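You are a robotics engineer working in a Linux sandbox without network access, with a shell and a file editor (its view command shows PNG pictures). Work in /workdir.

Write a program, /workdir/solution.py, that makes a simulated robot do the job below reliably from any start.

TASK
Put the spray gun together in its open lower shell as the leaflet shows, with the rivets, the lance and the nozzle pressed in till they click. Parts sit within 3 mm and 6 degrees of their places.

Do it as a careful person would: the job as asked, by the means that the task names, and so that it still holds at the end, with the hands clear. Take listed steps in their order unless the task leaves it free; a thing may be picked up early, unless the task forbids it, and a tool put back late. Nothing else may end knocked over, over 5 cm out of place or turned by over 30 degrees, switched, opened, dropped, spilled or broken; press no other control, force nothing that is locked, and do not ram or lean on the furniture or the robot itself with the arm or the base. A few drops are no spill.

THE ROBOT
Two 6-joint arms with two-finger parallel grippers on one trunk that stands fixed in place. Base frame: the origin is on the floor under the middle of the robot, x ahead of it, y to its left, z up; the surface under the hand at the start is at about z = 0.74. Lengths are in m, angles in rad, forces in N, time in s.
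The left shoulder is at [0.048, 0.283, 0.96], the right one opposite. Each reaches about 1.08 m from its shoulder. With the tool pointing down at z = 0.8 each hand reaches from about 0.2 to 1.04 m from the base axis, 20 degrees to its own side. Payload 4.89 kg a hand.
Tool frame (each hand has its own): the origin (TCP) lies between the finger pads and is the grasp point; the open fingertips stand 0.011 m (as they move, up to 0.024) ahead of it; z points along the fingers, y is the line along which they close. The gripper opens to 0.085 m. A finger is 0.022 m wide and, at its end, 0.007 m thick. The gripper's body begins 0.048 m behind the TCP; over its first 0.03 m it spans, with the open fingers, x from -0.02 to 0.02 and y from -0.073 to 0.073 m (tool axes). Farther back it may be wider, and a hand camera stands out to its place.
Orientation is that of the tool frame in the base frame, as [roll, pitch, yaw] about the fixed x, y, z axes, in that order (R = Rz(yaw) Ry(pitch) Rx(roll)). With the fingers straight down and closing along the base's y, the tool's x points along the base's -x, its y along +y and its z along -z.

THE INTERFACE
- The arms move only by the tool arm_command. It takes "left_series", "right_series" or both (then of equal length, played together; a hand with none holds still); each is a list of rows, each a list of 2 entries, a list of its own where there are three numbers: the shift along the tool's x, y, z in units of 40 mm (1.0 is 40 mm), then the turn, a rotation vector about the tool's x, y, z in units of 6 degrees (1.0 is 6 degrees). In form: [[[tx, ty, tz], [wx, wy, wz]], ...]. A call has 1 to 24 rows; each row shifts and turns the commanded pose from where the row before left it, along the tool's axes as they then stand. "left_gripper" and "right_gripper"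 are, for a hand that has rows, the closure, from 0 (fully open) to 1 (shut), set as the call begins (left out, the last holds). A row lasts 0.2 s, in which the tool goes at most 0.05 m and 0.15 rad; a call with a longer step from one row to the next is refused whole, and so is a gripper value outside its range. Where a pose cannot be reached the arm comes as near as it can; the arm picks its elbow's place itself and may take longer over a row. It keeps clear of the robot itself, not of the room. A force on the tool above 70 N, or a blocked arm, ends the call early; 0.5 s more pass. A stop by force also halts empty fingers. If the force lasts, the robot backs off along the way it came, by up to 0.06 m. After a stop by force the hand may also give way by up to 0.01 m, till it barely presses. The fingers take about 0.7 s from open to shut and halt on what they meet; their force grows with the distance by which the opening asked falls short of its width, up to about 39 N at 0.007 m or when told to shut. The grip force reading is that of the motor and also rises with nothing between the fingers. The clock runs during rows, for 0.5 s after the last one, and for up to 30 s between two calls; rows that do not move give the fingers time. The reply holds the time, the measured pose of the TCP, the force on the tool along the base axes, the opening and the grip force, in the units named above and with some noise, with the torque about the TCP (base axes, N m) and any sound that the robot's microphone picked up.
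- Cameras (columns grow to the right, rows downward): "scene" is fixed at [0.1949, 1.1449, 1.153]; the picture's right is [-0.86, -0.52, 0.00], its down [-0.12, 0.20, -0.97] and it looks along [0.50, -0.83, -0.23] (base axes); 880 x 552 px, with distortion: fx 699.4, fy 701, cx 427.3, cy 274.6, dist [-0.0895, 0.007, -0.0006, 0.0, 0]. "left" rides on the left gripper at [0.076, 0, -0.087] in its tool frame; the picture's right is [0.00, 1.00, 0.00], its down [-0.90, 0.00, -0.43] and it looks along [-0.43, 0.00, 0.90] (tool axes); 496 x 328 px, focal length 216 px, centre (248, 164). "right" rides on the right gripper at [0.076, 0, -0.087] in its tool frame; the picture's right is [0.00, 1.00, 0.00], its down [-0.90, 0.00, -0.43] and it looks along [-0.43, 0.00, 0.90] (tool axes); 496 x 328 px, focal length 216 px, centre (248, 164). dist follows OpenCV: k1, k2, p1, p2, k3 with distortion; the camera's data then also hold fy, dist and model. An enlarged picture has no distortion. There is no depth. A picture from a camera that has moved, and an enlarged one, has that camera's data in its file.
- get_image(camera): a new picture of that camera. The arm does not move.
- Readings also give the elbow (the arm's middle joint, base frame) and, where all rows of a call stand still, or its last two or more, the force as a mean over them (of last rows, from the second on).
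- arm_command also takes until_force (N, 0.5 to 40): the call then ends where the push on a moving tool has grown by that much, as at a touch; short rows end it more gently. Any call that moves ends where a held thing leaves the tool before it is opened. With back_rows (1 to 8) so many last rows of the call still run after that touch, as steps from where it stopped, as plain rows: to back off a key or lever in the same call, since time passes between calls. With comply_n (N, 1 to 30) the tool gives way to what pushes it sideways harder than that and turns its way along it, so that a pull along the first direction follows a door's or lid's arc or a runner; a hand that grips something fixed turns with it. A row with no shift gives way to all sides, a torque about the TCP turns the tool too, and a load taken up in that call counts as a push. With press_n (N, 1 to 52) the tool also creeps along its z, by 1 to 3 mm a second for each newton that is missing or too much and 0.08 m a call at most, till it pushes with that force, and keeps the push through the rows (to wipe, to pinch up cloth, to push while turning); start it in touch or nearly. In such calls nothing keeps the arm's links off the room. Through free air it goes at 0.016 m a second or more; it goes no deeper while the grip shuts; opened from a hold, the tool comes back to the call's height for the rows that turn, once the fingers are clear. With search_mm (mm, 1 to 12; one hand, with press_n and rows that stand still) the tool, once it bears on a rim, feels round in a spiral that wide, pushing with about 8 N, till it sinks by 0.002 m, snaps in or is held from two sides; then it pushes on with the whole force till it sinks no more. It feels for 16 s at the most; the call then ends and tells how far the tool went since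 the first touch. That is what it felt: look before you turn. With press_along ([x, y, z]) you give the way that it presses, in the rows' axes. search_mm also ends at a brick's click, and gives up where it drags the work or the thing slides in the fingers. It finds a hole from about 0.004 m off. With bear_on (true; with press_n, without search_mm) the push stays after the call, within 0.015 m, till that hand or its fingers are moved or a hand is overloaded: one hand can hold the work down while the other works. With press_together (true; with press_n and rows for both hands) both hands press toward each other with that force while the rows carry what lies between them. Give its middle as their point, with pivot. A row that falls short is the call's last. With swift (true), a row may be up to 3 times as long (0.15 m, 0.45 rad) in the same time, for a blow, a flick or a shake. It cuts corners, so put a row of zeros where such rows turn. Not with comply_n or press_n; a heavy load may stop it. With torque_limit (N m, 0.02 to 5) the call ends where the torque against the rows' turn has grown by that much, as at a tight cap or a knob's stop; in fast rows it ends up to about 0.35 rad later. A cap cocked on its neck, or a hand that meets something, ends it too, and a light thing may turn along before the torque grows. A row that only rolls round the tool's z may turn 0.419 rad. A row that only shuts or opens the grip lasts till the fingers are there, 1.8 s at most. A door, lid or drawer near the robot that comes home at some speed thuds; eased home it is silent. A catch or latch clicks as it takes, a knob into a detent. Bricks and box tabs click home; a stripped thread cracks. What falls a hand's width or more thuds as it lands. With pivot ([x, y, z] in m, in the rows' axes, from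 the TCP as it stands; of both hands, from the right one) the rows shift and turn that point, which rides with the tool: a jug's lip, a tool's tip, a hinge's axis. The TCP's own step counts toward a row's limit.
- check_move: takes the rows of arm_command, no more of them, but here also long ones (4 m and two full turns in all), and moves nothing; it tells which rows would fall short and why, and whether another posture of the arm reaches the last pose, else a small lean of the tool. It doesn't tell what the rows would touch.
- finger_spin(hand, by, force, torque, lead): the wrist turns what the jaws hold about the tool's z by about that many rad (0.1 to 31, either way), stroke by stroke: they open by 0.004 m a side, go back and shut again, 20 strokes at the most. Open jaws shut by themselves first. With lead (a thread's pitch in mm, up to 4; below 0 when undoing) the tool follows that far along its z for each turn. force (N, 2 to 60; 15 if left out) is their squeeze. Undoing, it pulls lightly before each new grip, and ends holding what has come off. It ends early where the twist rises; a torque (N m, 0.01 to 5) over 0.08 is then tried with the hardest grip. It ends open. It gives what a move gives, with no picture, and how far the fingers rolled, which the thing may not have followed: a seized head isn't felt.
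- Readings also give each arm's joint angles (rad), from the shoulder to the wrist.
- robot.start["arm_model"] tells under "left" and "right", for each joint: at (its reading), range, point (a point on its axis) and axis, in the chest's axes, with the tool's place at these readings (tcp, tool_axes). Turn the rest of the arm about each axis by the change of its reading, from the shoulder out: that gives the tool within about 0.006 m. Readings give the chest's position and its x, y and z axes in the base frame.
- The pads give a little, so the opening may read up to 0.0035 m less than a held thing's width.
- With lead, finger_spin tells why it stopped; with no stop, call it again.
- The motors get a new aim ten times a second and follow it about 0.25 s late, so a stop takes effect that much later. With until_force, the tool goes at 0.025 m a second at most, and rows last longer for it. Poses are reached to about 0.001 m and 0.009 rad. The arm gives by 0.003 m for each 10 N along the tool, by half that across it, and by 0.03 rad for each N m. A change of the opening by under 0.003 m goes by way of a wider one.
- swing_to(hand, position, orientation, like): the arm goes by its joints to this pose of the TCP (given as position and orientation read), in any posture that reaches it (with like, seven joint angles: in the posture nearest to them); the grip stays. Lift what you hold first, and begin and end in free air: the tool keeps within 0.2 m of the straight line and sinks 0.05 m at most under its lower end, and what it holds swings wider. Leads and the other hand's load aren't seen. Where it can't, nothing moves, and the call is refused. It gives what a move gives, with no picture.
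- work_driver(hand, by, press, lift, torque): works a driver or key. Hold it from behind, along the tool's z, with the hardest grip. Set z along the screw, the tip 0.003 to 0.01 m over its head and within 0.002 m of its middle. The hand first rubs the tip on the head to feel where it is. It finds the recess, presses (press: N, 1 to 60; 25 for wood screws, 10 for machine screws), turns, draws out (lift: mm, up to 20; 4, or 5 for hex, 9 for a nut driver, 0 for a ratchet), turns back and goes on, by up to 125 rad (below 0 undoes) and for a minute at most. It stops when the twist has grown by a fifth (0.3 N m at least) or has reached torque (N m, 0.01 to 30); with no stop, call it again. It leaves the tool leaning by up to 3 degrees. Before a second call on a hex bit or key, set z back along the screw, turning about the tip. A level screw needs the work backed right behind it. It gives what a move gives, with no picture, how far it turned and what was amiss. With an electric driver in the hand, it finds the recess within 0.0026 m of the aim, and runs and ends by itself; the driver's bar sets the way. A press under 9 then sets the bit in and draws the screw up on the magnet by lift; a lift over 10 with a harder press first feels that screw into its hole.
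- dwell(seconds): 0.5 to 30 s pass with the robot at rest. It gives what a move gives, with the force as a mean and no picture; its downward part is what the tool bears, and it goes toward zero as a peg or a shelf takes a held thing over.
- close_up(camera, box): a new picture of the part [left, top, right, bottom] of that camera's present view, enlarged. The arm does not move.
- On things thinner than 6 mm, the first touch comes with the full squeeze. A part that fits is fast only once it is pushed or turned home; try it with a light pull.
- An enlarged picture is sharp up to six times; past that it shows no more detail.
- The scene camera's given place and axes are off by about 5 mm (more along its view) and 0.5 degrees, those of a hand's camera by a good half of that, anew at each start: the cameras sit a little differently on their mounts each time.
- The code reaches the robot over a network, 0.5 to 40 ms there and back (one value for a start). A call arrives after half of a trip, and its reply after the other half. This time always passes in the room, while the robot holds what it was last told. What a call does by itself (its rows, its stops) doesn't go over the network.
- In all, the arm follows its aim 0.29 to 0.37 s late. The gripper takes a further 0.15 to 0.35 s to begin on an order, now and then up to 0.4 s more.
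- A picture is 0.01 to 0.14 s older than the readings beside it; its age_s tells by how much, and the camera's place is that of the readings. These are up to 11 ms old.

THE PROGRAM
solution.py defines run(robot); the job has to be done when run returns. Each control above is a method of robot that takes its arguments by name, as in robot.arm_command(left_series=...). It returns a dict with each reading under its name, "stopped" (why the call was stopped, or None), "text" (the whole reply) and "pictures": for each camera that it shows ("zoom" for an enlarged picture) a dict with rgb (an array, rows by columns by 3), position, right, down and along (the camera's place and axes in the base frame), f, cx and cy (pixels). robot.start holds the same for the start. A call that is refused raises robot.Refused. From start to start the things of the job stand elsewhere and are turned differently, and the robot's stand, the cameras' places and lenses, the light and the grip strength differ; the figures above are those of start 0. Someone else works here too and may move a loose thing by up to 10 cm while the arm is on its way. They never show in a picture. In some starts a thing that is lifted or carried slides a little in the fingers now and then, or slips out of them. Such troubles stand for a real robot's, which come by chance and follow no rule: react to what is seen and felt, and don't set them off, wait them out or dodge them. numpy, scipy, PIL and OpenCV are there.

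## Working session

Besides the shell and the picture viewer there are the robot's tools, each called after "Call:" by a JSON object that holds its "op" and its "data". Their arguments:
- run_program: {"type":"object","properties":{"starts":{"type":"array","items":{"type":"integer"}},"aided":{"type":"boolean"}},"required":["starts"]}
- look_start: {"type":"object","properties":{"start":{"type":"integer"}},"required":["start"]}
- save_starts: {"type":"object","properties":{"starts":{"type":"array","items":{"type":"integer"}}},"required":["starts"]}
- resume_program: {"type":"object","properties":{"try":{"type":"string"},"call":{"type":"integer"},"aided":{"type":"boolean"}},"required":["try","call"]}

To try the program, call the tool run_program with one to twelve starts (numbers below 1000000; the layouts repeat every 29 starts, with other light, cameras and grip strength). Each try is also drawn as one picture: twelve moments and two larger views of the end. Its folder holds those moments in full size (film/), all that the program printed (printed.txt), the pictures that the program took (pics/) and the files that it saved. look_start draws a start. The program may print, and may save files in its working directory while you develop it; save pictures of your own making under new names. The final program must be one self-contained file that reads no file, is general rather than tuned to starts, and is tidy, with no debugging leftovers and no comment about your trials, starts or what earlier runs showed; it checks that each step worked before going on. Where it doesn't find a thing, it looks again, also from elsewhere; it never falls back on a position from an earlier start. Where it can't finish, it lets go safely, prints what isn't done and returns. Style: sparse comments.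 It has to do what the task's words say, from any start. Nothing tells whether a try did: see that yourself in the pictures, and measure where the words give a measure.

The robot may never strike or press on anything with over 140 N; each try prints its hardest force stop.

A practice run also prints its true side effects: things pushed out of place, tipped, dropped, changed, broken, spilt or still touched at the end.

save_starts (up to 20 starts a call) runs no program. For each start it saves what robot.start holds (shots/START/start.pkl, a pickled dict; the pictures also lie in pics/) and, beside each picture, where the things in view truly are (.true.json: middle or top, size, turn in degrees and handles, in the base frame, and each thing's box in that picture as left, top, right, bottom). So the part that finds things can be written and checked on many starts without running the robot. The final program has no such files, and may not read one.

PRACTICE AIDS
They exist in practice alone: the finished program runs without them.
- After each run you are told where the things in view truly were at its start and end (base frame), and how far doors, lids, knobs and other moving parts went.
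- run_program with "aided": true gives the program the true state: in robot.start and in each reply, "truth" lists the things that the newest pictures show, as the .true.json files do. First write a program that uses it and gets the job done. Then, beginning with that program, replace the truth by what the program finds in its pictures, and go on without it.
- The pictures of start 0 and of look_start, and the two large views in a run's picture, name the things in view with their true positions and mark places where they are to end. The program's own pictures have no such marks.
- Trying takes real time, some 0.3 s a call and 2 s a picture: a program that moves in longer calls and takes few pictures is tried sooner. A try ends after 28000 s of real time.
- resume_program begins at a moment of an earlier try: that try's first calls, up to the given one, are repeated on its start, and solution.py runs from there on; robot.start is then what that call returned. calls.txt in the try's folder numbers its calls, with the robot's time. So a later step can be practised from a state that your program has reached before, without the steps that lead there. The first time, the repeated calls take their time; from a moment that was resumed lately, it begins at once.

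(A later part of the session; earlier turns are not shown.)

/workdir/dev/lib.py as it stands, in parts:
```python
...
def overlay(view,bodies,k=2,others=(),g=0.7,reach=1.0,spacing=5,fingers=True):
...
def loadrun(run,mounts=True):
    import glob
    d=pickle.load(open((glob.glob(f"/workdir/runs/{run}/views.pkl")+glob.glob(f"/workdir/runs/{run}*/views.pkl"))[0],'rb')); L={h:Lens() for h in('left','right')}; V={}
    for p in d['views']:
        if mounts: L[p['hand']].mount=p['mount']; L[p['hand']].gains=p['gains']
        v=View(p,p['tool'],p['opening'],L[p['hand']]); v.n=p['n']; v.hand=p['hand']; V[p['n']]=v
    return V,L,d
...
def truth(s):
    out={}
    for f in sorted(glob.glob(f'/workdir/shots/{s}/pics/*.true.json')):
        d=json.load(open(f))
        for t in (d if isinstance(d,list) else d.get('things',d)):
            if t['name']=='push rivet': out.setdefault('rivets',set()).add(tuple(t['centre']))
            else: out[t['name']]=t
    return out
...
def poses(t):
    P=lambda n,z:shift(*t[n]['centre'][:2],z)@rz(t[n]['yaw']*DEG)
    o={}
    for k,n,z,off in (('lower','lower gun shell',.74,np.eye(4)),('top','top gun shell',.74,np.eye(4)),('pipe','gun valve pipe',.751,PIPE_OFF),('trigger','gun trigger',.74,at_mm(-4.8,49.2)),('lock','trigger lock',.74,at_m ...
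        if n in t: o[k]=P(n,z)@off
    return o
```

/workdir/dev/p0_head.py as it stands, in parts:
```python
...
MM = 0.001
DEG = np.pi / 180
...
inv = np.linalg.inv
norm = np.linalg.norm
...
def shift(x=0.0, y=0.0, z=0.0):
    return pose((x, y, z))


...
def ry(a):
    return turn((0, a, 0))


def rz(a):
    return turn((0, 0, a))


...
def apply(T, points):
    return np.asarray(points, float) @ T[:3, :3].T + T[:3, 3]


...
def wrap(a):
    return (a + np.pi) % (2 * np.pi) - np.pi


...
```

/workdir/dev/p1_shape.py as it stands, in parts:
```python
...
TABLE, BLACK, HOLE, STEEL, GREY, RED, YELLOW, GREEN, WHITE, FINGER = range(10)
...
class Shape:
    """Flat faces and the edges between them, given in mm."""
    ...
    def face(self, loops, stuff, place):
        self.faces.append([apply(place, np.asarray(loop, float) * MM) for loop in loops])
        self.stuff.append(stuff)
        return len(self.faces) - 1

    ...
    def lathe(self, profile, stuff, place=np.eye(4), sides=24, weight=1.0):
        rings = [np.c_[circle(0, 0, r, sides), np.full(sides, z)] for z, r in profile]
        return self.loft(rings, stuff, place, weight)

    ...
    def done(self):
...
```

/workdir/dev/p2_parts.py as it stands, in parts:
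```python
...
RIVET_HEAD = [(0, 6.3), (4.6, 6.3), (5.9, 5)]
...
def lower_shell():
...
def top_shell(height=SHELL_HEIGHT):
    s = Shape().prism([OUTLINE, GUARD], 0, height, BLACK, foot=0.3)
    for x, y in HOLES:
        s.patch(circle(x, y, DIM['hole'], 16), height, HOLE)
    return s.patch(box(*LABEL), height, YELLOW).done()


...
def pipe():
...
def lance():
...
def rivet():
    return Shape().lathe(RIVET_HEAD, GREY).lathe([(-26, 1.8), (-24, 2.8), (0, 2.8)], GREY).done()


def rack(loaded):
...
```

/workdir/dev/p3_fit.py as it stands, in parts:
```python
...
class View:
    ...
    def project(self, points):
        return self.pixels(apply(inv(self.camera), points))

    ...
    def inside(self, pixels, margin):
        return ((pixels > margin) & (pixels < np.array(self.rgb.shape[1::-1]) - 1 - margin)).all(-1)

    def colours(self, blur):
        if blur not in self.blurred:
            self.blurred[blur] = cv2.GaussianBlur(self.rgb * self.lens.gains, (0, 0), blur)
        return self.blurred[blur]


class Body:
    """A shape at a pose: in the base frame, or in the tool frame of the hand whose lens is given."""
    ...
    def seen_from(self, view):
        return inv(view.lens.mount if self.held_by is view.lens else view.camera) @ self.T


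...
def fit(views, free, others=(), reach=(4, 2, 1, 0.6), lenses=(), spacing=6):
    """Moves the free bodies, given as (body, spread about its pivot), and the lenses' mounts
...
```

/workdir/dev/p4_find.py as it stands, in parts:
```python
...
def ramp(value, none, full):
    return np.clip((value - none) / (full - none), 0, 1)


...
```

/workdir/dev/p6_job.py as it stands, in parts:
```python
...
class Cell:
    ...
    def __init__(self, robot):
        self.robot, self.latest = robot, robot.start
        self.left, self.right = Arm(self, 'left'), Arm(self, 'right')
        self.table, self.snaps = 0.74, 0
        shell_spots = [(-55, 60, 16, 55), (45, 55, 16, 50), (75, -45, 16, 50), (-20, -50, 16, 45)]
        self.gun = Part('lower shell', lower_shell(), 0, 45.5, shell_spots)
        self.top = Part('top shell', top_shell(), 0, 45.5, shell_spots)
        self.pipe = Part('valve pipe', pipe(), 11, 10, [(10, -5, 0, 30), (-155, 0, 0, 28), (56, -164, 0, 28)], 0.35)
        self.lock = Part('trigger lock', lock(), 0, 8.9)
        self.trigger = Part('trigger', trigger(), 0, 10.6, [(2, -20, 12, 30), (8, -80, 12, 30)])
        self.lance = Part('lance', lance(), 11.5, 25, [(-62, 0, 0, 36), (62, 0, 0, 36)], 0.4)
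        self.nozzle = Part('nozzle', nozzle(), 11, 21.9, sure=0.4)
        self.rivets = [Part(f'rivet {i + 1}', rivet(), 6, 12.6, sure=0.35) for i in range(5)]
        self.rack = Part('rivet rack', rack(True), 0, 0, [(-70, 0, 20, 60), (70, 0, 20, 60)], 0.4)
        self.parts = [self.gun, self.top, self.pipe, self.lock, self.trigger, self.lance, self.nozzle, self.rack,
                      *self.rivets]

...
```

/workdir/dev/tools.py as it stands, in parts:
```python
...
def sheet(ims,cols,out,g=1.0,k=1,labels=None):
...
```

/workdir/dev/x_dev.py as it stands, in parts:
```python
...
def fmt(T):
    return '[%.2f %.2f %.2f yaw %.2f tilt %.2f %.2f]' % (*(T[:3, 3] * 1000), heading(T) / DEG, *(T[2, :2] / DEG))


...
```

View /workdir/pics/s1.png

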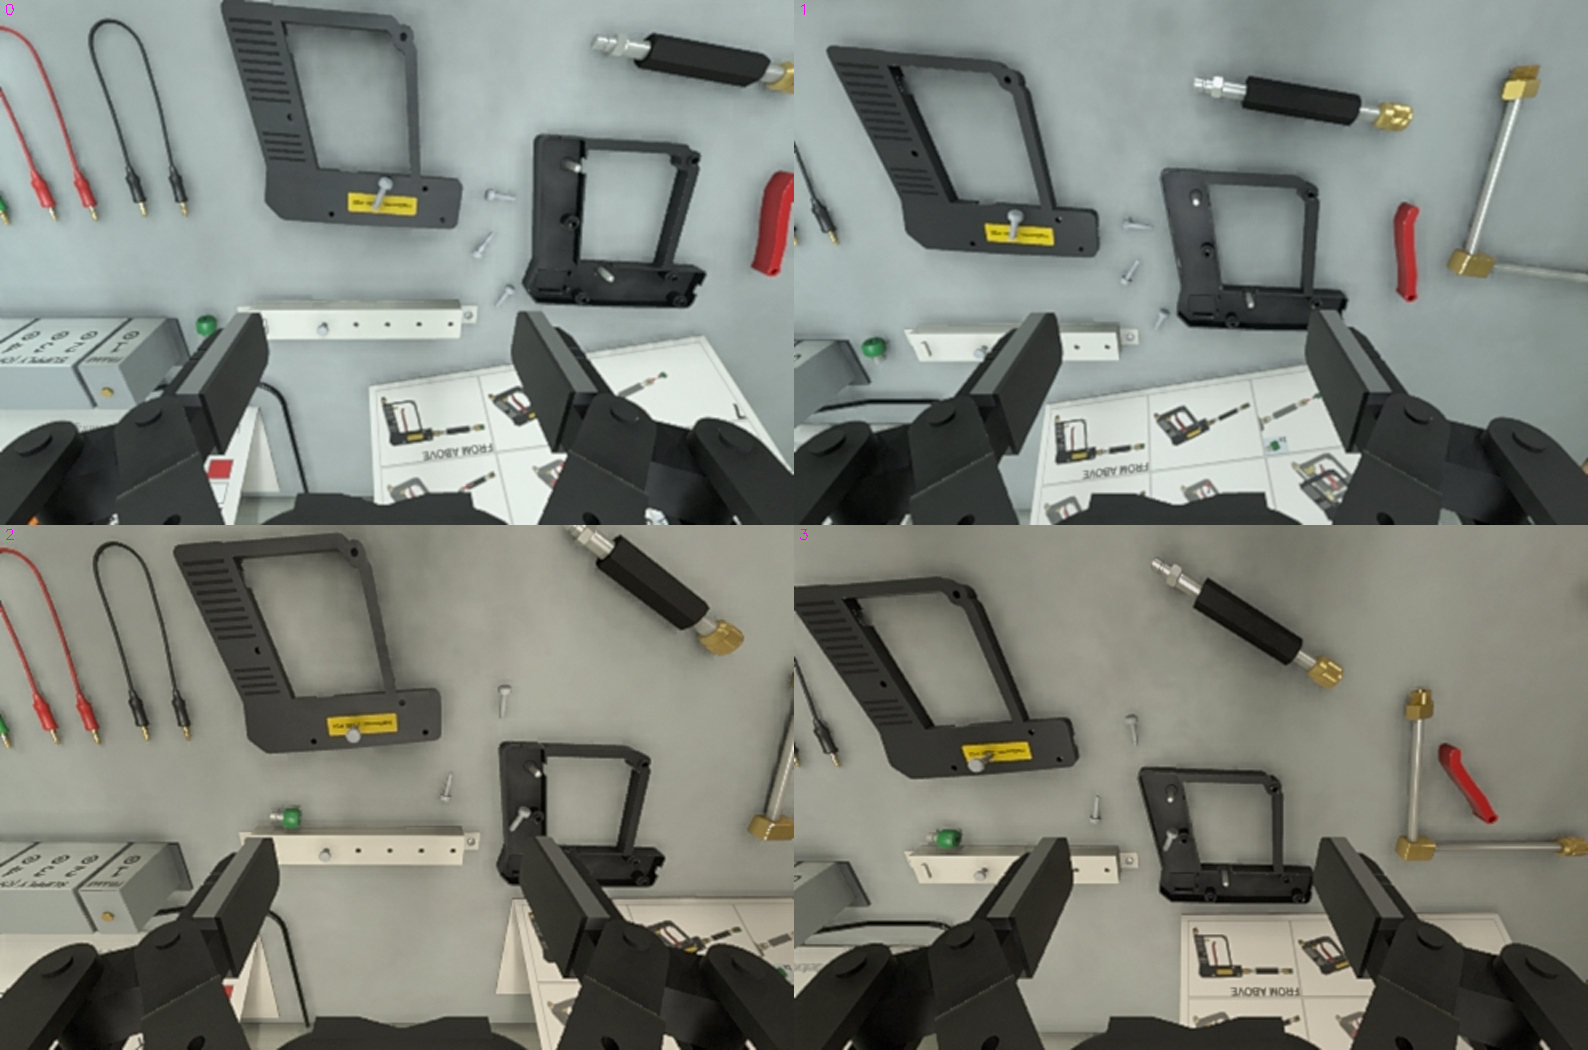

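```bash
cd /workdir && cat > /tmp/g1.py <<'E'
exec(open('/workdir/dev/lib.py').read())
ims=[]
for r in ('025_start2','025_start3'):
    V,L,d=loadrun(r)
    for n in (97,103):
        v=V[n]
        c=v.colours(0.7); br=c.mean(2); level=np.percentile(br,65)
        med=cv2.medianBlur(np.uint8(np.clip(c,0,255)),15).astype(np.float32)
        dd=c-med
        a=abs(dd.mean(2))/level
        b=(dd[...,2]-dd[...,0])/level
        ims+=[np.uint8(255*np.dstack([ramp(a,0.02,0.1)]*3)), np.uint8(255*np.dstack([ramp(b,-0.03,0.05)]*3))]
tl.sheet(ims,4,'s1.png',1,0.95,list(range(len(ims))))
ims=[]
for r in ('025_start2','025_start3'):
    V,L,d=loadrun(r)
    ims+=[V[n].rgb for n in (104,110,116,122)]
tl.sheet(ims,4,'s2.png',0.9,0.8,list(range(len(ims))))
E
python3 /tmp/g1.py
```

```text
(no output)
```

View /workdir/pics/s1.png

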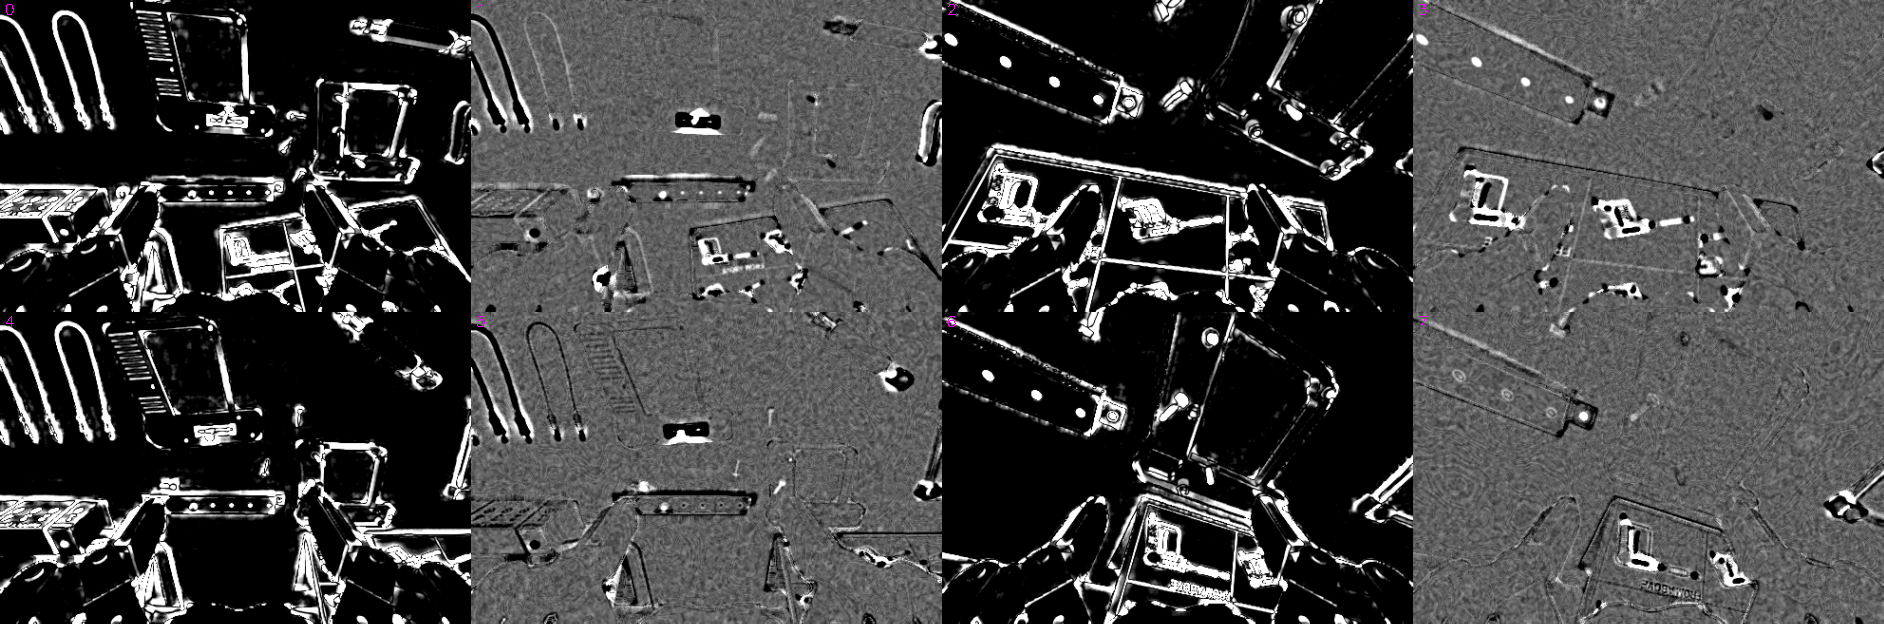

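View /workdir/pics/s2.png

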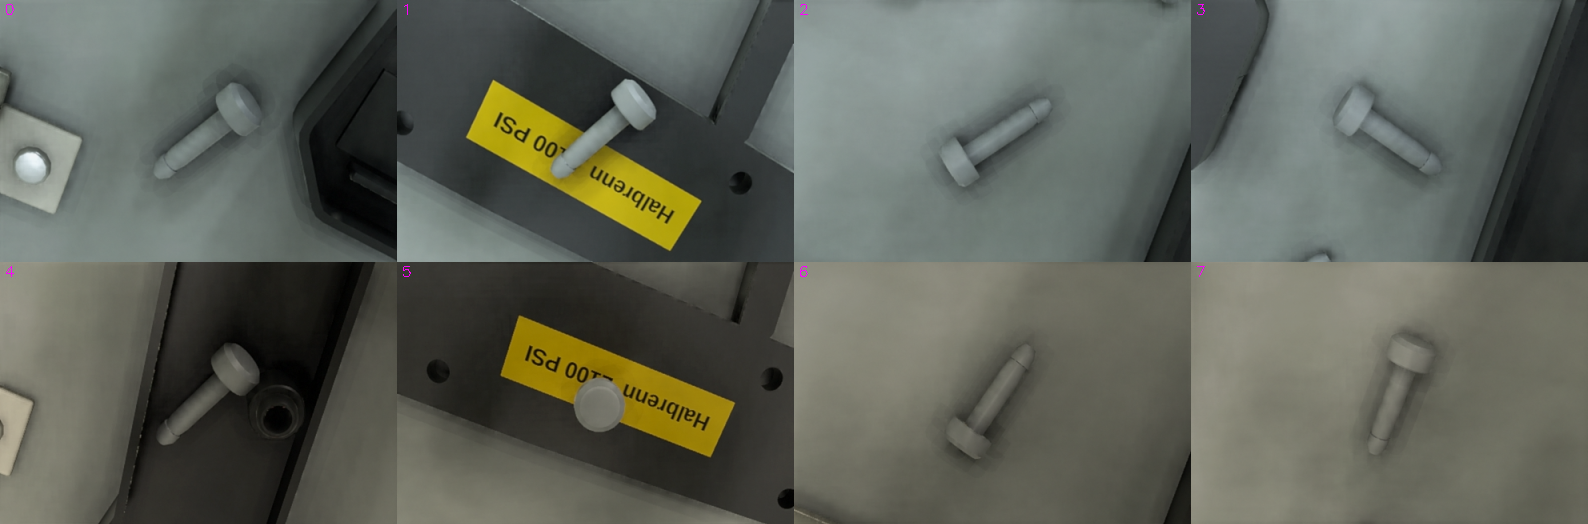

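```bash
cd /workdir && cp -r dev dev_bak1 && python3 - <<'E'
import re
s=open('dev/p4_find.py').read()
new='''

# ---------------------------------------------------------------- finding parts by colour

CELL = 2 * MM
BENCH = (0.45, 1.12, -0.62, 0.68)
LOOKALIKES = {GREY: (GREY, STEEL)}


def ramp(value, none, full):
    return np.clip((value - none) / (full - none), 0, 1)


def covered(view, bodies, stuffs):
    """The pixels that these bodies' faces of these stuffs cover."""
    mask = np.zeros(view.rgb.shape[:2], np.uint8)
    for body in bodies:
        T = body.seen_from(view)
        for i in np.flatnonzero(np.isin(body.shape.stuff, stuffs)):
            cv2.fillPoly(mask, [np.int32(view.pixels(apply(T, loop)).round()) for loop in body.shape.faces[i]], 1)
    return cv2.dilate(mask, np.ones((5, 5), np.uint8)) > 0


def stuff_maps(view, others, pixel):
    """How much each pixel looks like each of the telling stuffs, where that isn't the other bodies'."""
    clear = ~covered(view, [view.fingers], FINGER)
    r, g, b = view.colours(0.7).transpose(2, 0, 1)
    bright = (r + g + b) / 3
    level = np.percentile(bright[clear], 65)
    scale = bright + 0.15 * level
    maps = {RED: ramp((r - g - np.maximum(g - b, 0)) / scale, 0.08, 0.25),
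            YELLOW: ramp((np.minimum(r, g) - b) / scale, 0.12, 0.3),
            GREEN: ramp((g - np.maximum(r, b)) / scale, 0.1, 0.25)}
    plain = 1 - np.maximum.reduce(list(maps.values()))
    maps[BLACK] = ramp(bright / level, 0.68, 0.48) * plain
    maps[WHITE] = ramp(bright / level, 1.0, 1.2) * plain
    disc = cv2.getStructuringElement(cv2.MORPH_ELLIPSE, (int(TH[0] * MM / pixel) | 1,) * 2)
    sheen = cv2.morphologyEx(bright + TH[1] * np.minimum(b - (r + g) / 2, TH[4]*level), cv2.MORPH_TOPHAT, disc)
    maps[GREY] = ramp(sheen / level, TH[2], TH[3]) * (plain - maps[BLACK])
    return {stuff: np.float32(image * clear * ~covered(view, others, LOOKALIKES.get(stuff, stuff)))
            for stuff, image in maps.items()}
TH=[14,1,0.02,0.1,1]

def templates(shape, lie, stuffs):
    """For each stuff, weights that favour it where the shape shows it from above and refuse it all round."""
    half = int(norm(apply(lie, shape.corners)[:, :2], axis=1).max() / CELL) + 8
    plan = np.zeros((2 * half + 1,) * 2, np.uint8)
    faces = [([apply(lie, loop) for loop in shape.faces[i]], int(shape.stuff[i]))
             for i in np.flatnonzero(shape.normals @ lie[2, :3] > 0.01)]
    for loops, stuff in sorted(faces, key=lambda face: face[0][0][:, 2].mean()):
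        cv2.fillPoly(plan, [np.int32(16 * (half + loop[:, :2] / CELL)) for loop in loops], stuff, shift=4)
    shown = {stuff: np.uint8(plan == stuff) for stuff in stuffs if (plan == stuff).any()}
    total = sum(np.sqrt(mask.sum()) for mask in shown.values())
    weights = {}
    for stuff, mask in shown.items():
        ring = (cv2.distanceTransform(1 - mask, cv2.DIST_L2, 3) < RING[0]) & (mask == 0)
        weights[stuff] = np.float32((mask / mask.sum() - ring / ring.sum()) * np.sqrt(mask.sum()) / total)
    return weights
RING=[7]

def sightings(view, shape, lie, table, others, count=3):
    """The likeliest poses, with their scores, of a shape that lies like this on the table."""
    plane = table + 0.75 * apply(lie, shape.corners)[:, 2].max()
    x, y = np.meshgrid(np.arange(*BENCH[:2], CELL), np.arange(*BENCH[2:], CELL))
    seen = apply(inv(view.camera), np.dstack([x, y, np.full(x.shape, plane)]))
    pixels = np.float32(view.pixels(seen))
    rows, columns = np.nonzero(view.inside(pixels, 0) & (seen[..., 2] > 0))
    crop = np.s_[rows.min():rows.max() + 1, columns.min():columns.max() + 1]
    x, y, pixels = x[crop], y[crop], pixels[crop]
    pixel = np.median(seen[rows, columns, 2]) / view.f
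    maps = stuff_maps(view, others, pixel)
    weights = templates(shape, lie, maps)
    blur = max(0.3, 0.4 * CELL / pixel)
    plans = {s: cv2.remap(cv2.GaussianBlur(maps[s], (0, 0), blur), pixels, None, cv2.INTER_LINEAR) for s in weights}
    size = len(next(iter(weights.values())))
    angles = np.linspace(-180, 180, int(np.clip(size, 36, 90)), endpoint=False)
    scores = np.zeros((len(angles), *x.shape), np.float32)
    for score, angle in zip(scores, angles):
        spin = cv2.getRotationMatrix2D((size // 2, size // 2), -angle, 1)
        for s in weights:
            score += cv2.filter2D(plans[s], -1, cv2.warpAffine(weights[s], spin, (size, size)),
                                  borderType=cv2.BORDER_CONSTANT)
    found = []
    for _ in range(count):
        k, i, j = np.unravel_index(scores.argmax(), scores.shape)
        found.append((float(scores[k, i, j]), shift(x[i, j], y[i, j], table) @ rz(angles[k] * DEG) @ lie))
        scores[abs(wrap((angles - angles[k]) * DEG)) < 0.6, max(i - 10, 0):i + 11, max(j - 10, 0):j + 11] = -1
    return found


def lying(shape, turned):
    """The pose in which the shape, so turned, rests on z = 0 with its middle over the origin."""
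    corners = apply(turned, shape.corners)
    return shift(*-(corners.min(0) + corners.max(0))[:2] / 2, -corners[:, 2].min()) @ turned


def balance(view):
    """Sets the lens's gains so that the greater part of this view, the table, is grey."""
    colour = np.median(view.rgb[~covered(view, [view.fingers], FINGER)], axis=0)
    view.lens.gains = np.float32(colour.mean() / colour)
'''
open('dev/p4_find.py','w').write(new[1:])
E
cat > /tmp/g2.py <<'E'
exec(open('/workdir/dev/lib.py').read())
R=rivet(); lie=lying(R,ry(81.6*DEG))
data=[]
for r in ('025_start2','025_start3'):
    V,L,d=loadrun(r)
    st=d['states']['survey']['parts']
    shapes={'lower shell':lower_shell(),'top shell':top_shell(),'valve pipe':pipe(),'lance':lance(),'rivet rack':rack(False),'rivet 5':R}
    others=[Body(sh,st[k][0]) for k,sh in shapes.items()]
    tr=[eval(l[l.index('['):l.index(']')+1]) for l in open(f'runs/{r}/printed.txt') if 'push rivet' in l]
    for n in (97,100,103,106,109,112,115,118,121,124):
        data.append((V[n],others,np.array(tr)))
def test(verbose=False):
    ranks=[]
    for v,others,tr in data:
        F=sightings(v,R,lie,0.74,others,30)
        px=np.array([v.project(apply(T,R.middle)) for s,T in F]); 
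        tp=v.project(tr); mmpx=v.f/1000/0.22
        dist=norm(px[:,None]-tp[None],axis=2)/mmpx
        false=[]
        for k in np.flatnonzero(dist.min(1)>14):
            if all(norm(F[k][1][:2,3]-F[j][1][:2,3])>0.025 for j in false): false.append(k)
        row=[]
        for j in range(len(tr)):
            if not v.inside(tp[j],8) or covered(v,[v.fingers],FINGER)[int(tp[j,1]),int(tp[j,0])] or tr[j][2]>.77: continue
            k=np.flatnonzero(dist[:,j]<12)
            rk=sum(f<k[0] for f in false) if len(k) else 9
            row.append((rk,round(F[k[0]][0],2) if len(k) else 0)); ranks.append(rk)
        if verbose: print(v.n,[(int(a),b) for a,b in row],'false',[(round(F[k][0],2),np.round(F[k][1][:2,3],2).tolist()) for k in false[:3]])
    return np.bincount(np.minimum(ranks,9))
if __name__=='__main__':
    print(test(True))
    for th,ring in (([14,0,.02,.1,1],7),([14,2,.04,.14,1],7),([14,3,.05,.2,1],7),([10,1,.02,.1,1],7),([14,1,.02,.1,1],4),([14,2,.04,.14,0.04],4),([20,2,.04,.14,1],4)):
        TH[:]=th; RING[0]=ring; print(th,ring,test())
E
time python3 /tmp/g2.py
```

```text
97 [(11, 0.48), (1, 0.69), (9, 0), (9, 0)] false [(0.72, [1.09, 0.27]), (0.62, [1.06, -0.05]), (0.61, [1.08, -0.07])]
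100 [(9, 0), (3, 0.65), (8, 0.56), (9, 0)] false [(0.69, [0.96, -0.45]), (0.68, [0.92, -0.37]), (0.67, [0.95, -0.37])]
103 [(12, 0.56)] false [(0.69, [1.11, -0.22]), (0.68, [1.07, -0.03]), (0.64, [1.11, -0.09])]
106 [(9, 0), (9, 0), (9, 0)] false [(0.72, [0.92, -0.38]), (0.71, [0.94, -0.59]), (0.7, [1.09, -0.1])]
109 [(4, 0.58), (0, 0.72), (9, 0), (9, 0.53)] false [(0.6, [0.92, -0.38]), (0.59, [0.96, -0.13]), (0.58, [1.02, -0.1])]
112 [(9, 0), (4, 0.66), (9, 0), (9, 0)] false [(0.73, [0.78, -0.43]), (0.68, [1.1, -0.08]), (0.66, [0.8, -0.61])]
115 [(4, 0.63), (10, 0.57), (9, 0)] false [(0.71, [1.09, -0.08]), (0.67, [1.01, -0.1]), (0.66, [1.09, -0.24])]
118 [(9, 0), (4, 0.7), (9, 0), (9, 0)] false [(0.73, [0.8, -0.55]), (0.71, [0.8, -0.52]), (0.71, [1.08, -0.05])]
121 [(6, 0.57), (1, 0.66), (4, 0.6), (8, 0.53)] false [(0.73, [0.83, 0.22]), (0.64, [1.02, -0.11]), (0.63, [1.01, -0.06])]
124 [(9, 0), (2, 0.69), (9, 0), (9, 0)] false [(0.72, [0.96, -0.14]), (0.71, [0.98, 0.06]), (0.69, [0.93, -0.37])]
97 [(1, 0.72), (7, 0.55), (9, 0)] false [(0.76, [1.0, 0.12]), (0.72, [1.11, -0.04]), (0.62, [1.05, -0.6])]
100 [(7, 0.64), (8, 0.59), (9, 0)] false [(0.71, [1.07, 0.15]), (0.71, [1.06, -0.54]), (0.68, [0.96, -0.37])]
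103 [(9, 0)] false [(0.71, [1.09, 0.15]), (0.66, [1.11, -0.02]), (0.64, [1.07, 0.17])]
106 [(9, 0), (9, 0)] false [(0.73, [1.11, -0.43]), (0.72, [1.11, -0.01]), (0.71, [0.94, -0.52])]
109 [(5, 0.55), (6, 0.46)] false [(0.69, [1.0, -0.01]), (0.63, [0.92, -0.38]), (0.63, [1.0, -0.05])]
112 [(5, 0.63), (16, 0.56)] false [(0.67, [0.78, -0.43]), (0.66, [1.04, -0.61]), (0.65, [0.79, -0.52])]
115 [(5, 0.55), (9, 0), (9, 0)] false [(0.7, [1.09, -0.05]), (0.6, [1.06, 0.01]), (0.59, [1.0, -0.03])]
118 [(9, 0), (13, 0.55)] false [(0.74, [0.8, -0.53]), (0.68, [1.09, 0.0]), (0.67, [0.77, -0.43])]
121 [(2, 0.6), (2, 0.59), (4, 0.46)] false [(0.65, [1.0, -0.05]), (0.62, [1.0, -0.01]), (0.56, [0.92, -0.11])]
124 [(11, 0.62), (9, 0), (9, 0)] false [(0.72, [1.02, 0.08]), (0.7, [0.81, -0.61]), (0.7, [0.96, -0.14])]
[ 1  3  3  1  6  3  2  2  3 35]
[14, 0, 0.02, 0.1, 1] 7 [ 1  1  3  2  3  4  4  0  0 41]
[14, 2, 0.04, 0.14, 1] 7 [ 2  2  3  1  8  3  3  1  0 36]
[14, 3, 0.05, 0.2, 1] 7 [ 3  5  4  4  3  3  4  2  0 31]
[10, 1, 0.02, 0.1, 1] 7 [ 1  1  6  3  1  4  2  1  3 37]
[14, 1, 0.02, 0.1, 1] 4 [ 9  8  1  2  5  1  3  2  1 27]
[14, 2, 0.04, 0.14, 0.04] 4 [ 6  8  3  2  5  2  2  1  3 27]
[20, 2, 0.04, 0.14, 1] 4 [ 8  4  4  2  3  1  3  0  2 32]
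real	0m33.674s
user	0m33.579s
sys	0m0.163s
```

```bash
cd /workdir && cat > /tmp/g3.py <<'E'
exec(open('/tmp/g2.py').read().split('def test')[0])
P=dict(cell=1.0,eps=0.01,blue=1.0,blur=1.0,mode='signed',inner=0.0)
def edge_sightings(view, shape, lie, table, others, count):
    C=P['cell']*MM
    x, y = np.meshgrid(np.arange(0.57,1.0, C), np.arange(-0.42,0.3, C))
    seen = apply(inv(view.camera), np.dstack([x, y, np.full(x.shape, table+0.005)]))
    pixels = np.float32(view.pixels(seen))
    c=view.colours(0.5); level=np.percentile(c.mean(2),65)
    g=np.log(c.mean(2)+0.1*level)+P['blue']*(c[...,2]-c[...,:2].mean(2))/level
    plan=cv2.GaussianBlur(cv2.remap(np.float32(g),pixels,None,cv2.INTER_LINEAR,borderMode=cv2.BORDER_REPLICATE),(0,0),P['blur'])
    ok=cv2.remap(np.float32(~covered(view,[view.fingers],FINGER)&~covered(view,others,(GREY,STEEL))),pixels,None,cv2.INTER_LINEAR)
    gy,gx=np.gradient(plan); gx/=P['cell']; gy/=P['cell']
    n=np.sqrt(gx**2+gy**2+P['eps']**2); gx=gx/n*ok; gy=gy/n*ok
    half=int(0.022/C)
    angles=np.arange(-180,180,10); scores=[]
    for a in angles:
        m=np.zeros((2*half+1,)*2,np.uint8); T=rz(a*DEG)@lie
        for f in shape.faces: cv2.fillPoly(m,[np.int32(16*(half+apply(T,f[0])[:,:2]/C))],255,cv2.LINE_8,4)
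        m=cv2.erode(m,np.ones((2,2),np.uint8)) if P['inner'] else m
        ty,tx=np.gradient(cv2.GaussianBlur(np.float32(m),(0,0),P['blur']))
        w=np.hypot(tx,ty).sum()
        if P['mode']=='signed':
            scores.append((cv2.filter2D(gx,-1,tx)+cv2.filter2D(gy,-1,ty))/w)
        else:
            t=np.hypot(tx,ty)+1e-6
            scores.append((cv2.filter2D(gx*gx-gy*gy,-1,(tx*tx-ty*ty)/t)+cv2.filter2D(2*gx*gy,-1,2*tx*ty/t))/w)
    scores=np.array(scores); found=[]; r=int(0.015/C)
    for _ in range(count):
        k, i, j = np.unravel_index(scores.argmax(), scores.shape)
        found.append((float(scores[k, i, j]), shift(x[i, j], y[i, j], table) @ rz(angles[k] * DEG) @ lie))
        scores[:, max(i - r, 0):i + r, max(j - r, 0):j + r] = -1
    return found
sightings=lambda v,s,l,t,o,c: edge_sightings(v,s,l,t,o,12)
exec('def test'+open('/tmp/g2.py').read().split('def test')[1].split('if __name')[0])
if __name__=='__main__':
  print(test(True))
  for kw in (dict(blue=0),dict(blue=2.5),dict(eps=0.005),dict(eps=0.02),dict(inner=1),dict(mode='abs'),dict(cell=1.5,blur=0.8),dict(cell=2,blur=0.6)):
    old=dict(P); P.update(kw); print(kw,test()); P.update(old)
E
time python3 /tmp/g3.py
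```

```text
97 [(5, 0.61), (0, 0.95), (9, 0), (9, 0)] false [(0.79, [0.9, -0.01]), (0.68, [0.86, -0.04]), (0.65, [0.96, -0.13])]
100 [(9, 0), (0, 0.96), (9, 0), (9, 0)] false [(0.74, [0.9, -0.01]), (0.7, [0.72, -0.29]), (0.68, [0.68, -0.3])]
103 [(1, 0.67)] false [(0.69, [1.0, 0.02]), (0.66, [0.86, -0.03]), (0.64, [0.86, -0.1])]
106 [(9, 0), (4, 0.61), (9, 0)] false [(0.74, [0.9, -0.01]), (0.69, [0.88, -0.04]), (0.69, [0.93, -0.4])]
109 [(1, 0.65), (0, 0.95), (3, 0.62), (9, 0)] false [(0.68, [0.93, -0.37]), (0.65, [0.77, -0.05]), (0.63, [0.96, -0.12])]
112 [(6, 0.6), (0, 0.96), (9, 0), (9, 0)] false [(0.7, [0.72, -0.29]), (0.68, [0.65, -0.3]), (0.66, [0.78, -0.21])]
115 [(1, 0.68), (9, 0), (9, 0)] false [(0.73, [0.9, -0.01]), (0.66, [0.99, 0.03]), (0.66, [0.86, -0.01])]
118 [(9, 0), (0, 0.95), (9, 0), (9, 0)] false [(0.77, [0.9, -0.01]), (0.74, [0.84, -0.04]), (0.62, [0.93, -0.14])]
121 [(6, 0.61), (0, 0.87), (9, 0), (9, 0)] false [(0.81, [0.9, -0.01]), (0.71, [0.86, -0.03]), (0.7, [0.99, 0.04])]
124 [(9, 0), (0, 0.91), (9, 0), (9, 0)] false [(0.83, [0.76, -0.05]), (0.75, [0.97, -0.4]), (0.72, [0.9, -0.01])]
97 [(0, 0.93), (9, 0), (9, 0)] false [(0.8, [0.9, -0.32]), (0.63, [0.73, -0.32]), (0.63, [0.96, -0.13])]
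100 [(0, 0.92), (5, 0.66), (9, 0)] false [(0.82, [0.98, -0.03]), (0.7, [0.7, -0.33]), (0.7, [0.95, 0.02])]
103 [(0, 0.91)] false [(0.81, [0.98, -0.03]), (0.7, [0.83, -0.08]), (0.64, [0.96, -0.01])]
106 [(0, 0.9), (9, 0)] false [(0.76, [0.93, -0.4]), (0.69, [0.98, -0.03]), (0.65, [0.87, -0.02])]
109 [(5, 0.57), (8, 0.53)] false [(0.76, [0.9, -0.32]), (0.72, [0.98, -0.03]), (0.68, [0.94, -0.06])]
112 [(0, 0.85), (6, 0.6)] false [(0.69, [0.9, -0.33]), (0.67, [0.69, -0.33]), (0.66, [0.94, -0.07])]
115 [(0, 0.96), (9, 0), (9, 0)] false [(0.77, [0.98, -0.03]), (0.71, [0.94, -0.06]), (0.59, [0.89, 0.07])]
118 [(0, 0.88), (9, 0)] false [(0.69, [0.98, -0.03]), (0.64, [0.95, 0.0]), (0.64, [0.92, -0.09])]
121 [(0, 0.89), (5, 0.59), (9, 0)] false [(0.7, [0.98, -0.03]), (0.68, [0.95, 0.0]), (0.67, [0.95, 0.04])]
124 [(0, 0.83), (9, 0), (9, 0)] false [(0.77, [0.7, -0.4]), (0.76, [0.97, -0.4]), (0.71, [0.95, 0.04])]
[16  3  0  1  1  4  3  0  1 30]
{'blue': 0} [14  2  2  0  0  0  2  0  0 39]
{'blue': 2.5} [19  1  3  4  4  2  2  1  1 22]
{'eps': 0.005} [16  0  0  2  0  2  1  0  1 37]
{'eps': 0.02} [18  3  1  3  2  4  1  1  0 26]
{'inner': 1} [21  8  5  3  3  5  2  1  0 11]
{'mode': 'abs'} [18  4  1  2  3  2  1  1  3 24]
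{'cell': 1.5, 'blur': 0.8} [16  0  0  0  1  1  3  0  1 37]
{'cell': 2, 'blur': 0.6} [14  2  0  0  1  0  1  0  0 41]
real	2m47.667s
user	2m43.621s
sys	0m4.242s
```

```bash
cd /workdir && cat > /tmp/g4.py <<'E'
exec(open('/workdir/dev/lib.py').read())
R=rivet(); lies=[lying(R,ry(81.6*DEG)),lying(R,np.eye(4))]
P=dict(cell=0.5,eps=0.01,blue=1.0,blur=0.8,tb=1.5,step=10)
def traces(view, shape, lie, floor):
    C=P['cell']*MM
    x, y = np.meshgrid(np.arange(0.57,1.0, C), np.arange(-0.45,0.3, C))
    seen = apply(inv(view.camera), np.dstack([x, y, np.full(x.shape, floor+0.75*apply(lie,shape.corners)[:,2].max()-0.004)]))
    pixels = np.float32(view.pixels(seen))
    rows, columns = np.nonzero(view.inside(pixels, 0))
    crop = np.s_[rows.min():rows.max() + 1, columns.min():columns.max() + 1]
    x, y, pixels = x[crop], y[crop], pixels[crop]
    c=view.colours(0.8); level=np.percentile(c.mean(2),65)
    g=np.log(c.mean(2)+0.2*level)+P['blue']*(c[...,2]-c[...,:2].mean(2))/(c.mean(2)+0.2*level)
    plan=cv2.remap(np.float32(g),pixels,None,cv2.INTER_LINEAR,borderMode=cv2.BORDER_REPLICATE)
    if P['blur']: plan=cv2.GaussianBlur(plan,(0,0),P['blur'])
    ok=view.inside(pixels,2)
    def field(im,eps):
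        gy,gx=np.gradient(im); z=gx+1j*gy
        return z*z/(abs(z)**2+eps**2)
    F=field(plan,P['eps']*P['cell'])*ok
    half=int(0.022/C)
    angles=np.arange(-180,180,P['step']); scores=[]
    for a in angles:
        m=np.zeros((2*half+1,)*2,np.uint8); T=rz(a*DEG)@lie
        for f in shape.faces: cv2.fillPoly(m,[np.int32(16*(half+apply(T,f[0])[:,:2]/C))],255,cv2.LINE_8,4)
        ty,tx=np.gradient(cv2.GaussianBlur(np.float32(m),(0,0),P['tb'])); z=tx+1j*ty; K=z*z/(abs(z)+1e-6); K/=abs(K).sum()
        scores.append(cv2.filter2D(np.float32(F.real),-1,np.float32(K.real),borderType=0)+cv2.filter2D(np.float32(F.imag),-1,np.float32(K.imag),borderType=0))
    scores=np.array(scores); found=[]; r=int(0.015/C)
    for _ in range(2):
        k, i, j = np.unravel_index(scores.argmax(), scores.shape)
        found.append((float(scores[k, i, j]), shift(x[i, j], y[i, j], floor) @ rz(angles[k] * DEG) @ lie))
        scores[:, max(i - r, 0):i + r, max(j - r, 0):j + r] = -1
    return found
D=[]
for r in ('025_start2','025_start3'):
    V,L,d=loadrun(r)
    tr=[eval(l[l.index('['):l.index(']')+1]) for l in open(f'runs/{r}/printed.txt') if 'push rivet' in l]
    D.append((V,tr))
def test():
    pos=[];neg=[]
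    for V,tr in D:
        for k,t in enumerate(tr):
            for n in (104+6*k,107+6*k):
                lie=lies[t[2]>.77]; floor=t[2]-(0.016 if t[2]>.77 else 0.005)
                (s,T),(s2,_)=traces(V[n],R,lie,floor)
                pos.append((round(s,2),int(norm(apply(T,R.middle)-t)*1000),round(s2,2)))
        for n in (5,7,9,10,12,20,21,128,131):
            neg.append([round(traces(V[n],R,l,0.74)[0][0],2) for l in lies])
    print(' pos',pos); print(' neg',np.transpose(neg).tolist())
test()
for kw in (dict(eps=0.02),dict(eps=0.005),dict(blur=0),dict(tb=1.0),dict(blue=0)):
    old=dict(P); P.update(kw); print(kw); test(); P.update(old)
E
time python3 /tmp/g4.py
```

```text
 pos [(0.66, 1, 0.52), (0.61, 4, 0.46), (0.73, 0, 0.48), (0.64, 0, 0.47), (0.68, 1, 0.51), (0.74, 4, 0.44), (0.71, 1, 0.51), (0.64, 0, 0.54), (0.68, 0, 0.52), (0.58, 2, 0.54), (0.89, 0, 0.45), (0.87, 5, 0.47), (0.64, 1, 0.44), (0.73, 4, 0.38), (0.68, 1, 0.33), (0.73, 5, 0.44)]
 neg [[0.61, 0.53, 0.61, 0.61, 0.62, 0.58, 0.51, 0.51, 0.47, 0.6, 0.58, 0.63, 0.64, 0.68, 0.59, 0.55, 0.49, 0.54], [0.48, 0.79, 0.61, 0.68, 0.85, 0.77, 0.68, 0.57, 0.49, 0.46, 0.77, 0.61, 0.72, 0.83, 0.67, 0.73, 0.59, 0.57]]
{'eps': 0.02}
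 pos [(0.64, 1, 0.48), (0.56, 4, 0.44), (0.72, 0, 0.41), (0.62, 0, 0.43), (0.66, 1, 0.43), (0.71, 4, 0.3), (0.67, 1, 0.47), (0.6, 0, 0.51), (0.68, 0, 0.49), (0.56, 2, 0.53), (0.88, 0, 0.4), (0.85, 5, 0.43), (0.61, 1, 0.34), (0.7, 4, 0.31), (0.63, 1, 0.26), (0.69, 5, 0.41)]
 neg [[0.59, 0.5, 0.59, 0.58, 0.6, 0.53, 0.48, 0.49, 0.4, 0.56, 0.51, 0.61, 0.61, 0.64, 0.5, 0.5, 0.45, 0.51], [0.45, 0.7, 0.54, 0.61, 0.72, 0.7, 0.61, 0.49, 0.47, 0.42, 0.68, 0.56, 0.65, 0.67, 0.63, 0.63, 0.54, 0.54]]
{'eps': 0.005}
 pos [(0.67, 1, 0.55), (0.63, 4, 0.47), (0.73, 0, 0.51), (0.65, 0, 0.48), (0.69, 1, 0.54), (0.75, 4, 0.53), (0.72, 1, 0.52), (0.66, 0, 0.55), (0.68, 0, 0.53), (0.58, 2, 0.55), (0.89, 0, 0.47), (0.88, 5, 0.48), (0.65, 1, 0.49), (0.74, 4, 0.43), (0.69, 1, 0.39), (0.74, 5, 0.46)]
 neg [[0.64, 0.58, 0.65, 0.65, 0.65, 0.61, 0.55, 0.52, 0.5, 0.63, 0.61, 0.64, 0.65, 0.69, 0.64, 0.57, 0.54, 0.54], [0.49, 0.82, 0.64, 0.71, 0.9, 0.79, 0.73, 0.61, 0.5, 0.49, 0.81, 0.63, 0.75, 0.89, 0.69, 0.78, 0.61, 0.59]]
{'blur': 0}
 pos [(0.59, 1, 0.47), (0.56, 4, 0.37), (0.64, 0, 0.42), (0.54, 1, 0.45), (0.67, 1, 0.46), (0.7, 4, 0.36), (0.67, 0, 0.43), (0.58, 0, 0.44), (0.57, 1, 0.44), (0.51, 1, 0.42), (0.74, 0, 0.31), (0.66, 5, 0.42), (0.61, 1, 0.39), (0.66, 4, 0.33), (0.61, 1, 0.3), (0.66, 5, 0.41)]
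 neg [[0.6, 0.52, 0.6, 0.6, 0.62, 0.57, 0.5, 0.49, 0.43, 0.59, 0.57, 0.6, 0.61, 0.67, 0.56, 0.52, 0.46, 0.49], [0.46, 0.75, 0.63, 0.66, 0.85, 0.72, 0.67, 0.49, 0.4, 0.43, 0.72, 0.62, 0.73, 0.82, 0.68, 0.71, 0.53, 0.54]]
{'tb': 1.0}
 pos [(0.69, 1, 0.52), (0.64, 4, 0.47), (0.74, 0, 0.48), (0.64, 0, 0.47), (0.69, 1, 0.52), (0.73, 4, 0.44), (0.7, 1, 0.51), (0.66, 0, 0.54), (0.71, 0, 0.53), (0.58, 2, 0.55), (0.94, 0, 0.46), (0.91, 5, 0.5), (0.64, 1, 0.44), (0.73, 4, 0.38), (0.69, 1, 0.33), (0.74, 5, 0.44)]
 neg [[0.63, 0.54, 0.61, 0.61, 0.62, 0.6, 0.52, 0.54, 0.47, 0.61, 0.59, 0.66, 0.66, 0.67, 0.59, 0.58, 0.5, 0.55], [0.49, 0.8, 0.62, 0.68, 0.85, 0.77, 0.7, 0.58, 0.52, 0.48, 0.79, 0.62, 0.73, 0.83, 0.71, 0.75, 0.61, 0.6]]
{'blue': 0}
 pos [(0.65, 1, 0.54), (0.62, 4, 0.48), (0.66, 0, 0.49), (0.55, 0, 0.47), (0.67, 1, 0.51), (0.74, 4, 0.44), (0.69, 1, 0.51), (0.63, 0, 0.54), (0.69, 0, 0.55), (0.59, 2, 0.56), (0.74, 1, 0.46), (0.83, 5, 0.36), (0.64, 1, 0.45), (0.73, 4, 0.39), (0.68, 1, 0.33), (0.73, 5, 0.45)]
 neg [[0.62, 0.55, 0.62, 0.62, 0.63, 0.58, 0.51, 0.48, 0.46, 0.61, 0.58, 0.64, 0.64, 0.69, 0.6, 0.55, 0.5, 0.54], [0.47, 0.8, 0.6, 0.67, 0.84, 0.76, 0.66, 0.58, 0.47, 0.45, 0.79, 0.62, 0.7, 0.79, 0.67, 0.72, 0.57, 0.56]]
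real	4m1.157s
user	3m51.434s
sys	0m8.961s
```

```bash
cd /workdir && cat > /tmp/g5.py <<'E'
exec(open('/tmp/g4.py').read().split('def test')[0])
V,tr=D[0]
ims=[]
for prof in ([(-26, 1.8), (-24, 2.8), (0, 2.8)],[(-26, 1.3), (-22, 3.0), (-20.5, 3.0), (-20.4,2.8),(0, 2.8)]):
  R2=Shape().lathe(RIVET_HEAD, GREY).lathe(prof, GREY).done()
  for k in (1,2):
    n=104+6*k; t=tr[k]
    (s,T),_=traces(V[n],R,lies[0],t[2]-0.005)
    b=Body(R2,T); sc=fit([V[n],V[n+3]],[(b,FREE)],(),(4,2,1,.6,.6),spacing=3)
    print(sc,fmt(b.T),np.degrees(np.arccos(b.T[2,2])),apply(b.T,R2.middle),t)
    im=overlay(V[n],[b],3,g=0.9,spacing=4); c=np.int32(V[n].project(apply(b.T,R2.middle))*3)
    ims.append(im[c[1]-220:c[1]+220,c[0]-260:c[0]+260])
tl.sheet(ims,2,'s1.png')
E
python3 /tmp/g5.py
```

```text
[np.float64(0.9407665505226481)]   770.61  -208.97   763.08  yaw  126.82 tilt -56.69 -3.94 82.65108742722569 [ 0.77967039 -0.21312491  0.76179511] [0.78, -0.213, 0.761]
[np.float64(0.8047138047138047)]   846.80  -109.68   746.59  yaw   14.58 tilt -56.54 6.87 83.75976848733559 [ 0.83847931 -0.10414711  0.74550225] [0.839, -0.105, 0.745]
[np.float64(0.9372822299651568)]   770.61  -208.97   763.09  yaw  142.65 tilt -56.80 -1.65 82.65581339215366 [ 0.77967174 -0.21311647  0.76180906] [0.78, -0.213, 0.761]
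[np.float64(0.7713310580204779)]   846.79  -109.68   746.57  yaw  -42.30 tilt -56.94 -0.99 83.68768491458168 [ 0.83844224 -0.10419022  0.74546731] [0.839, -0.105, 0.745]
```

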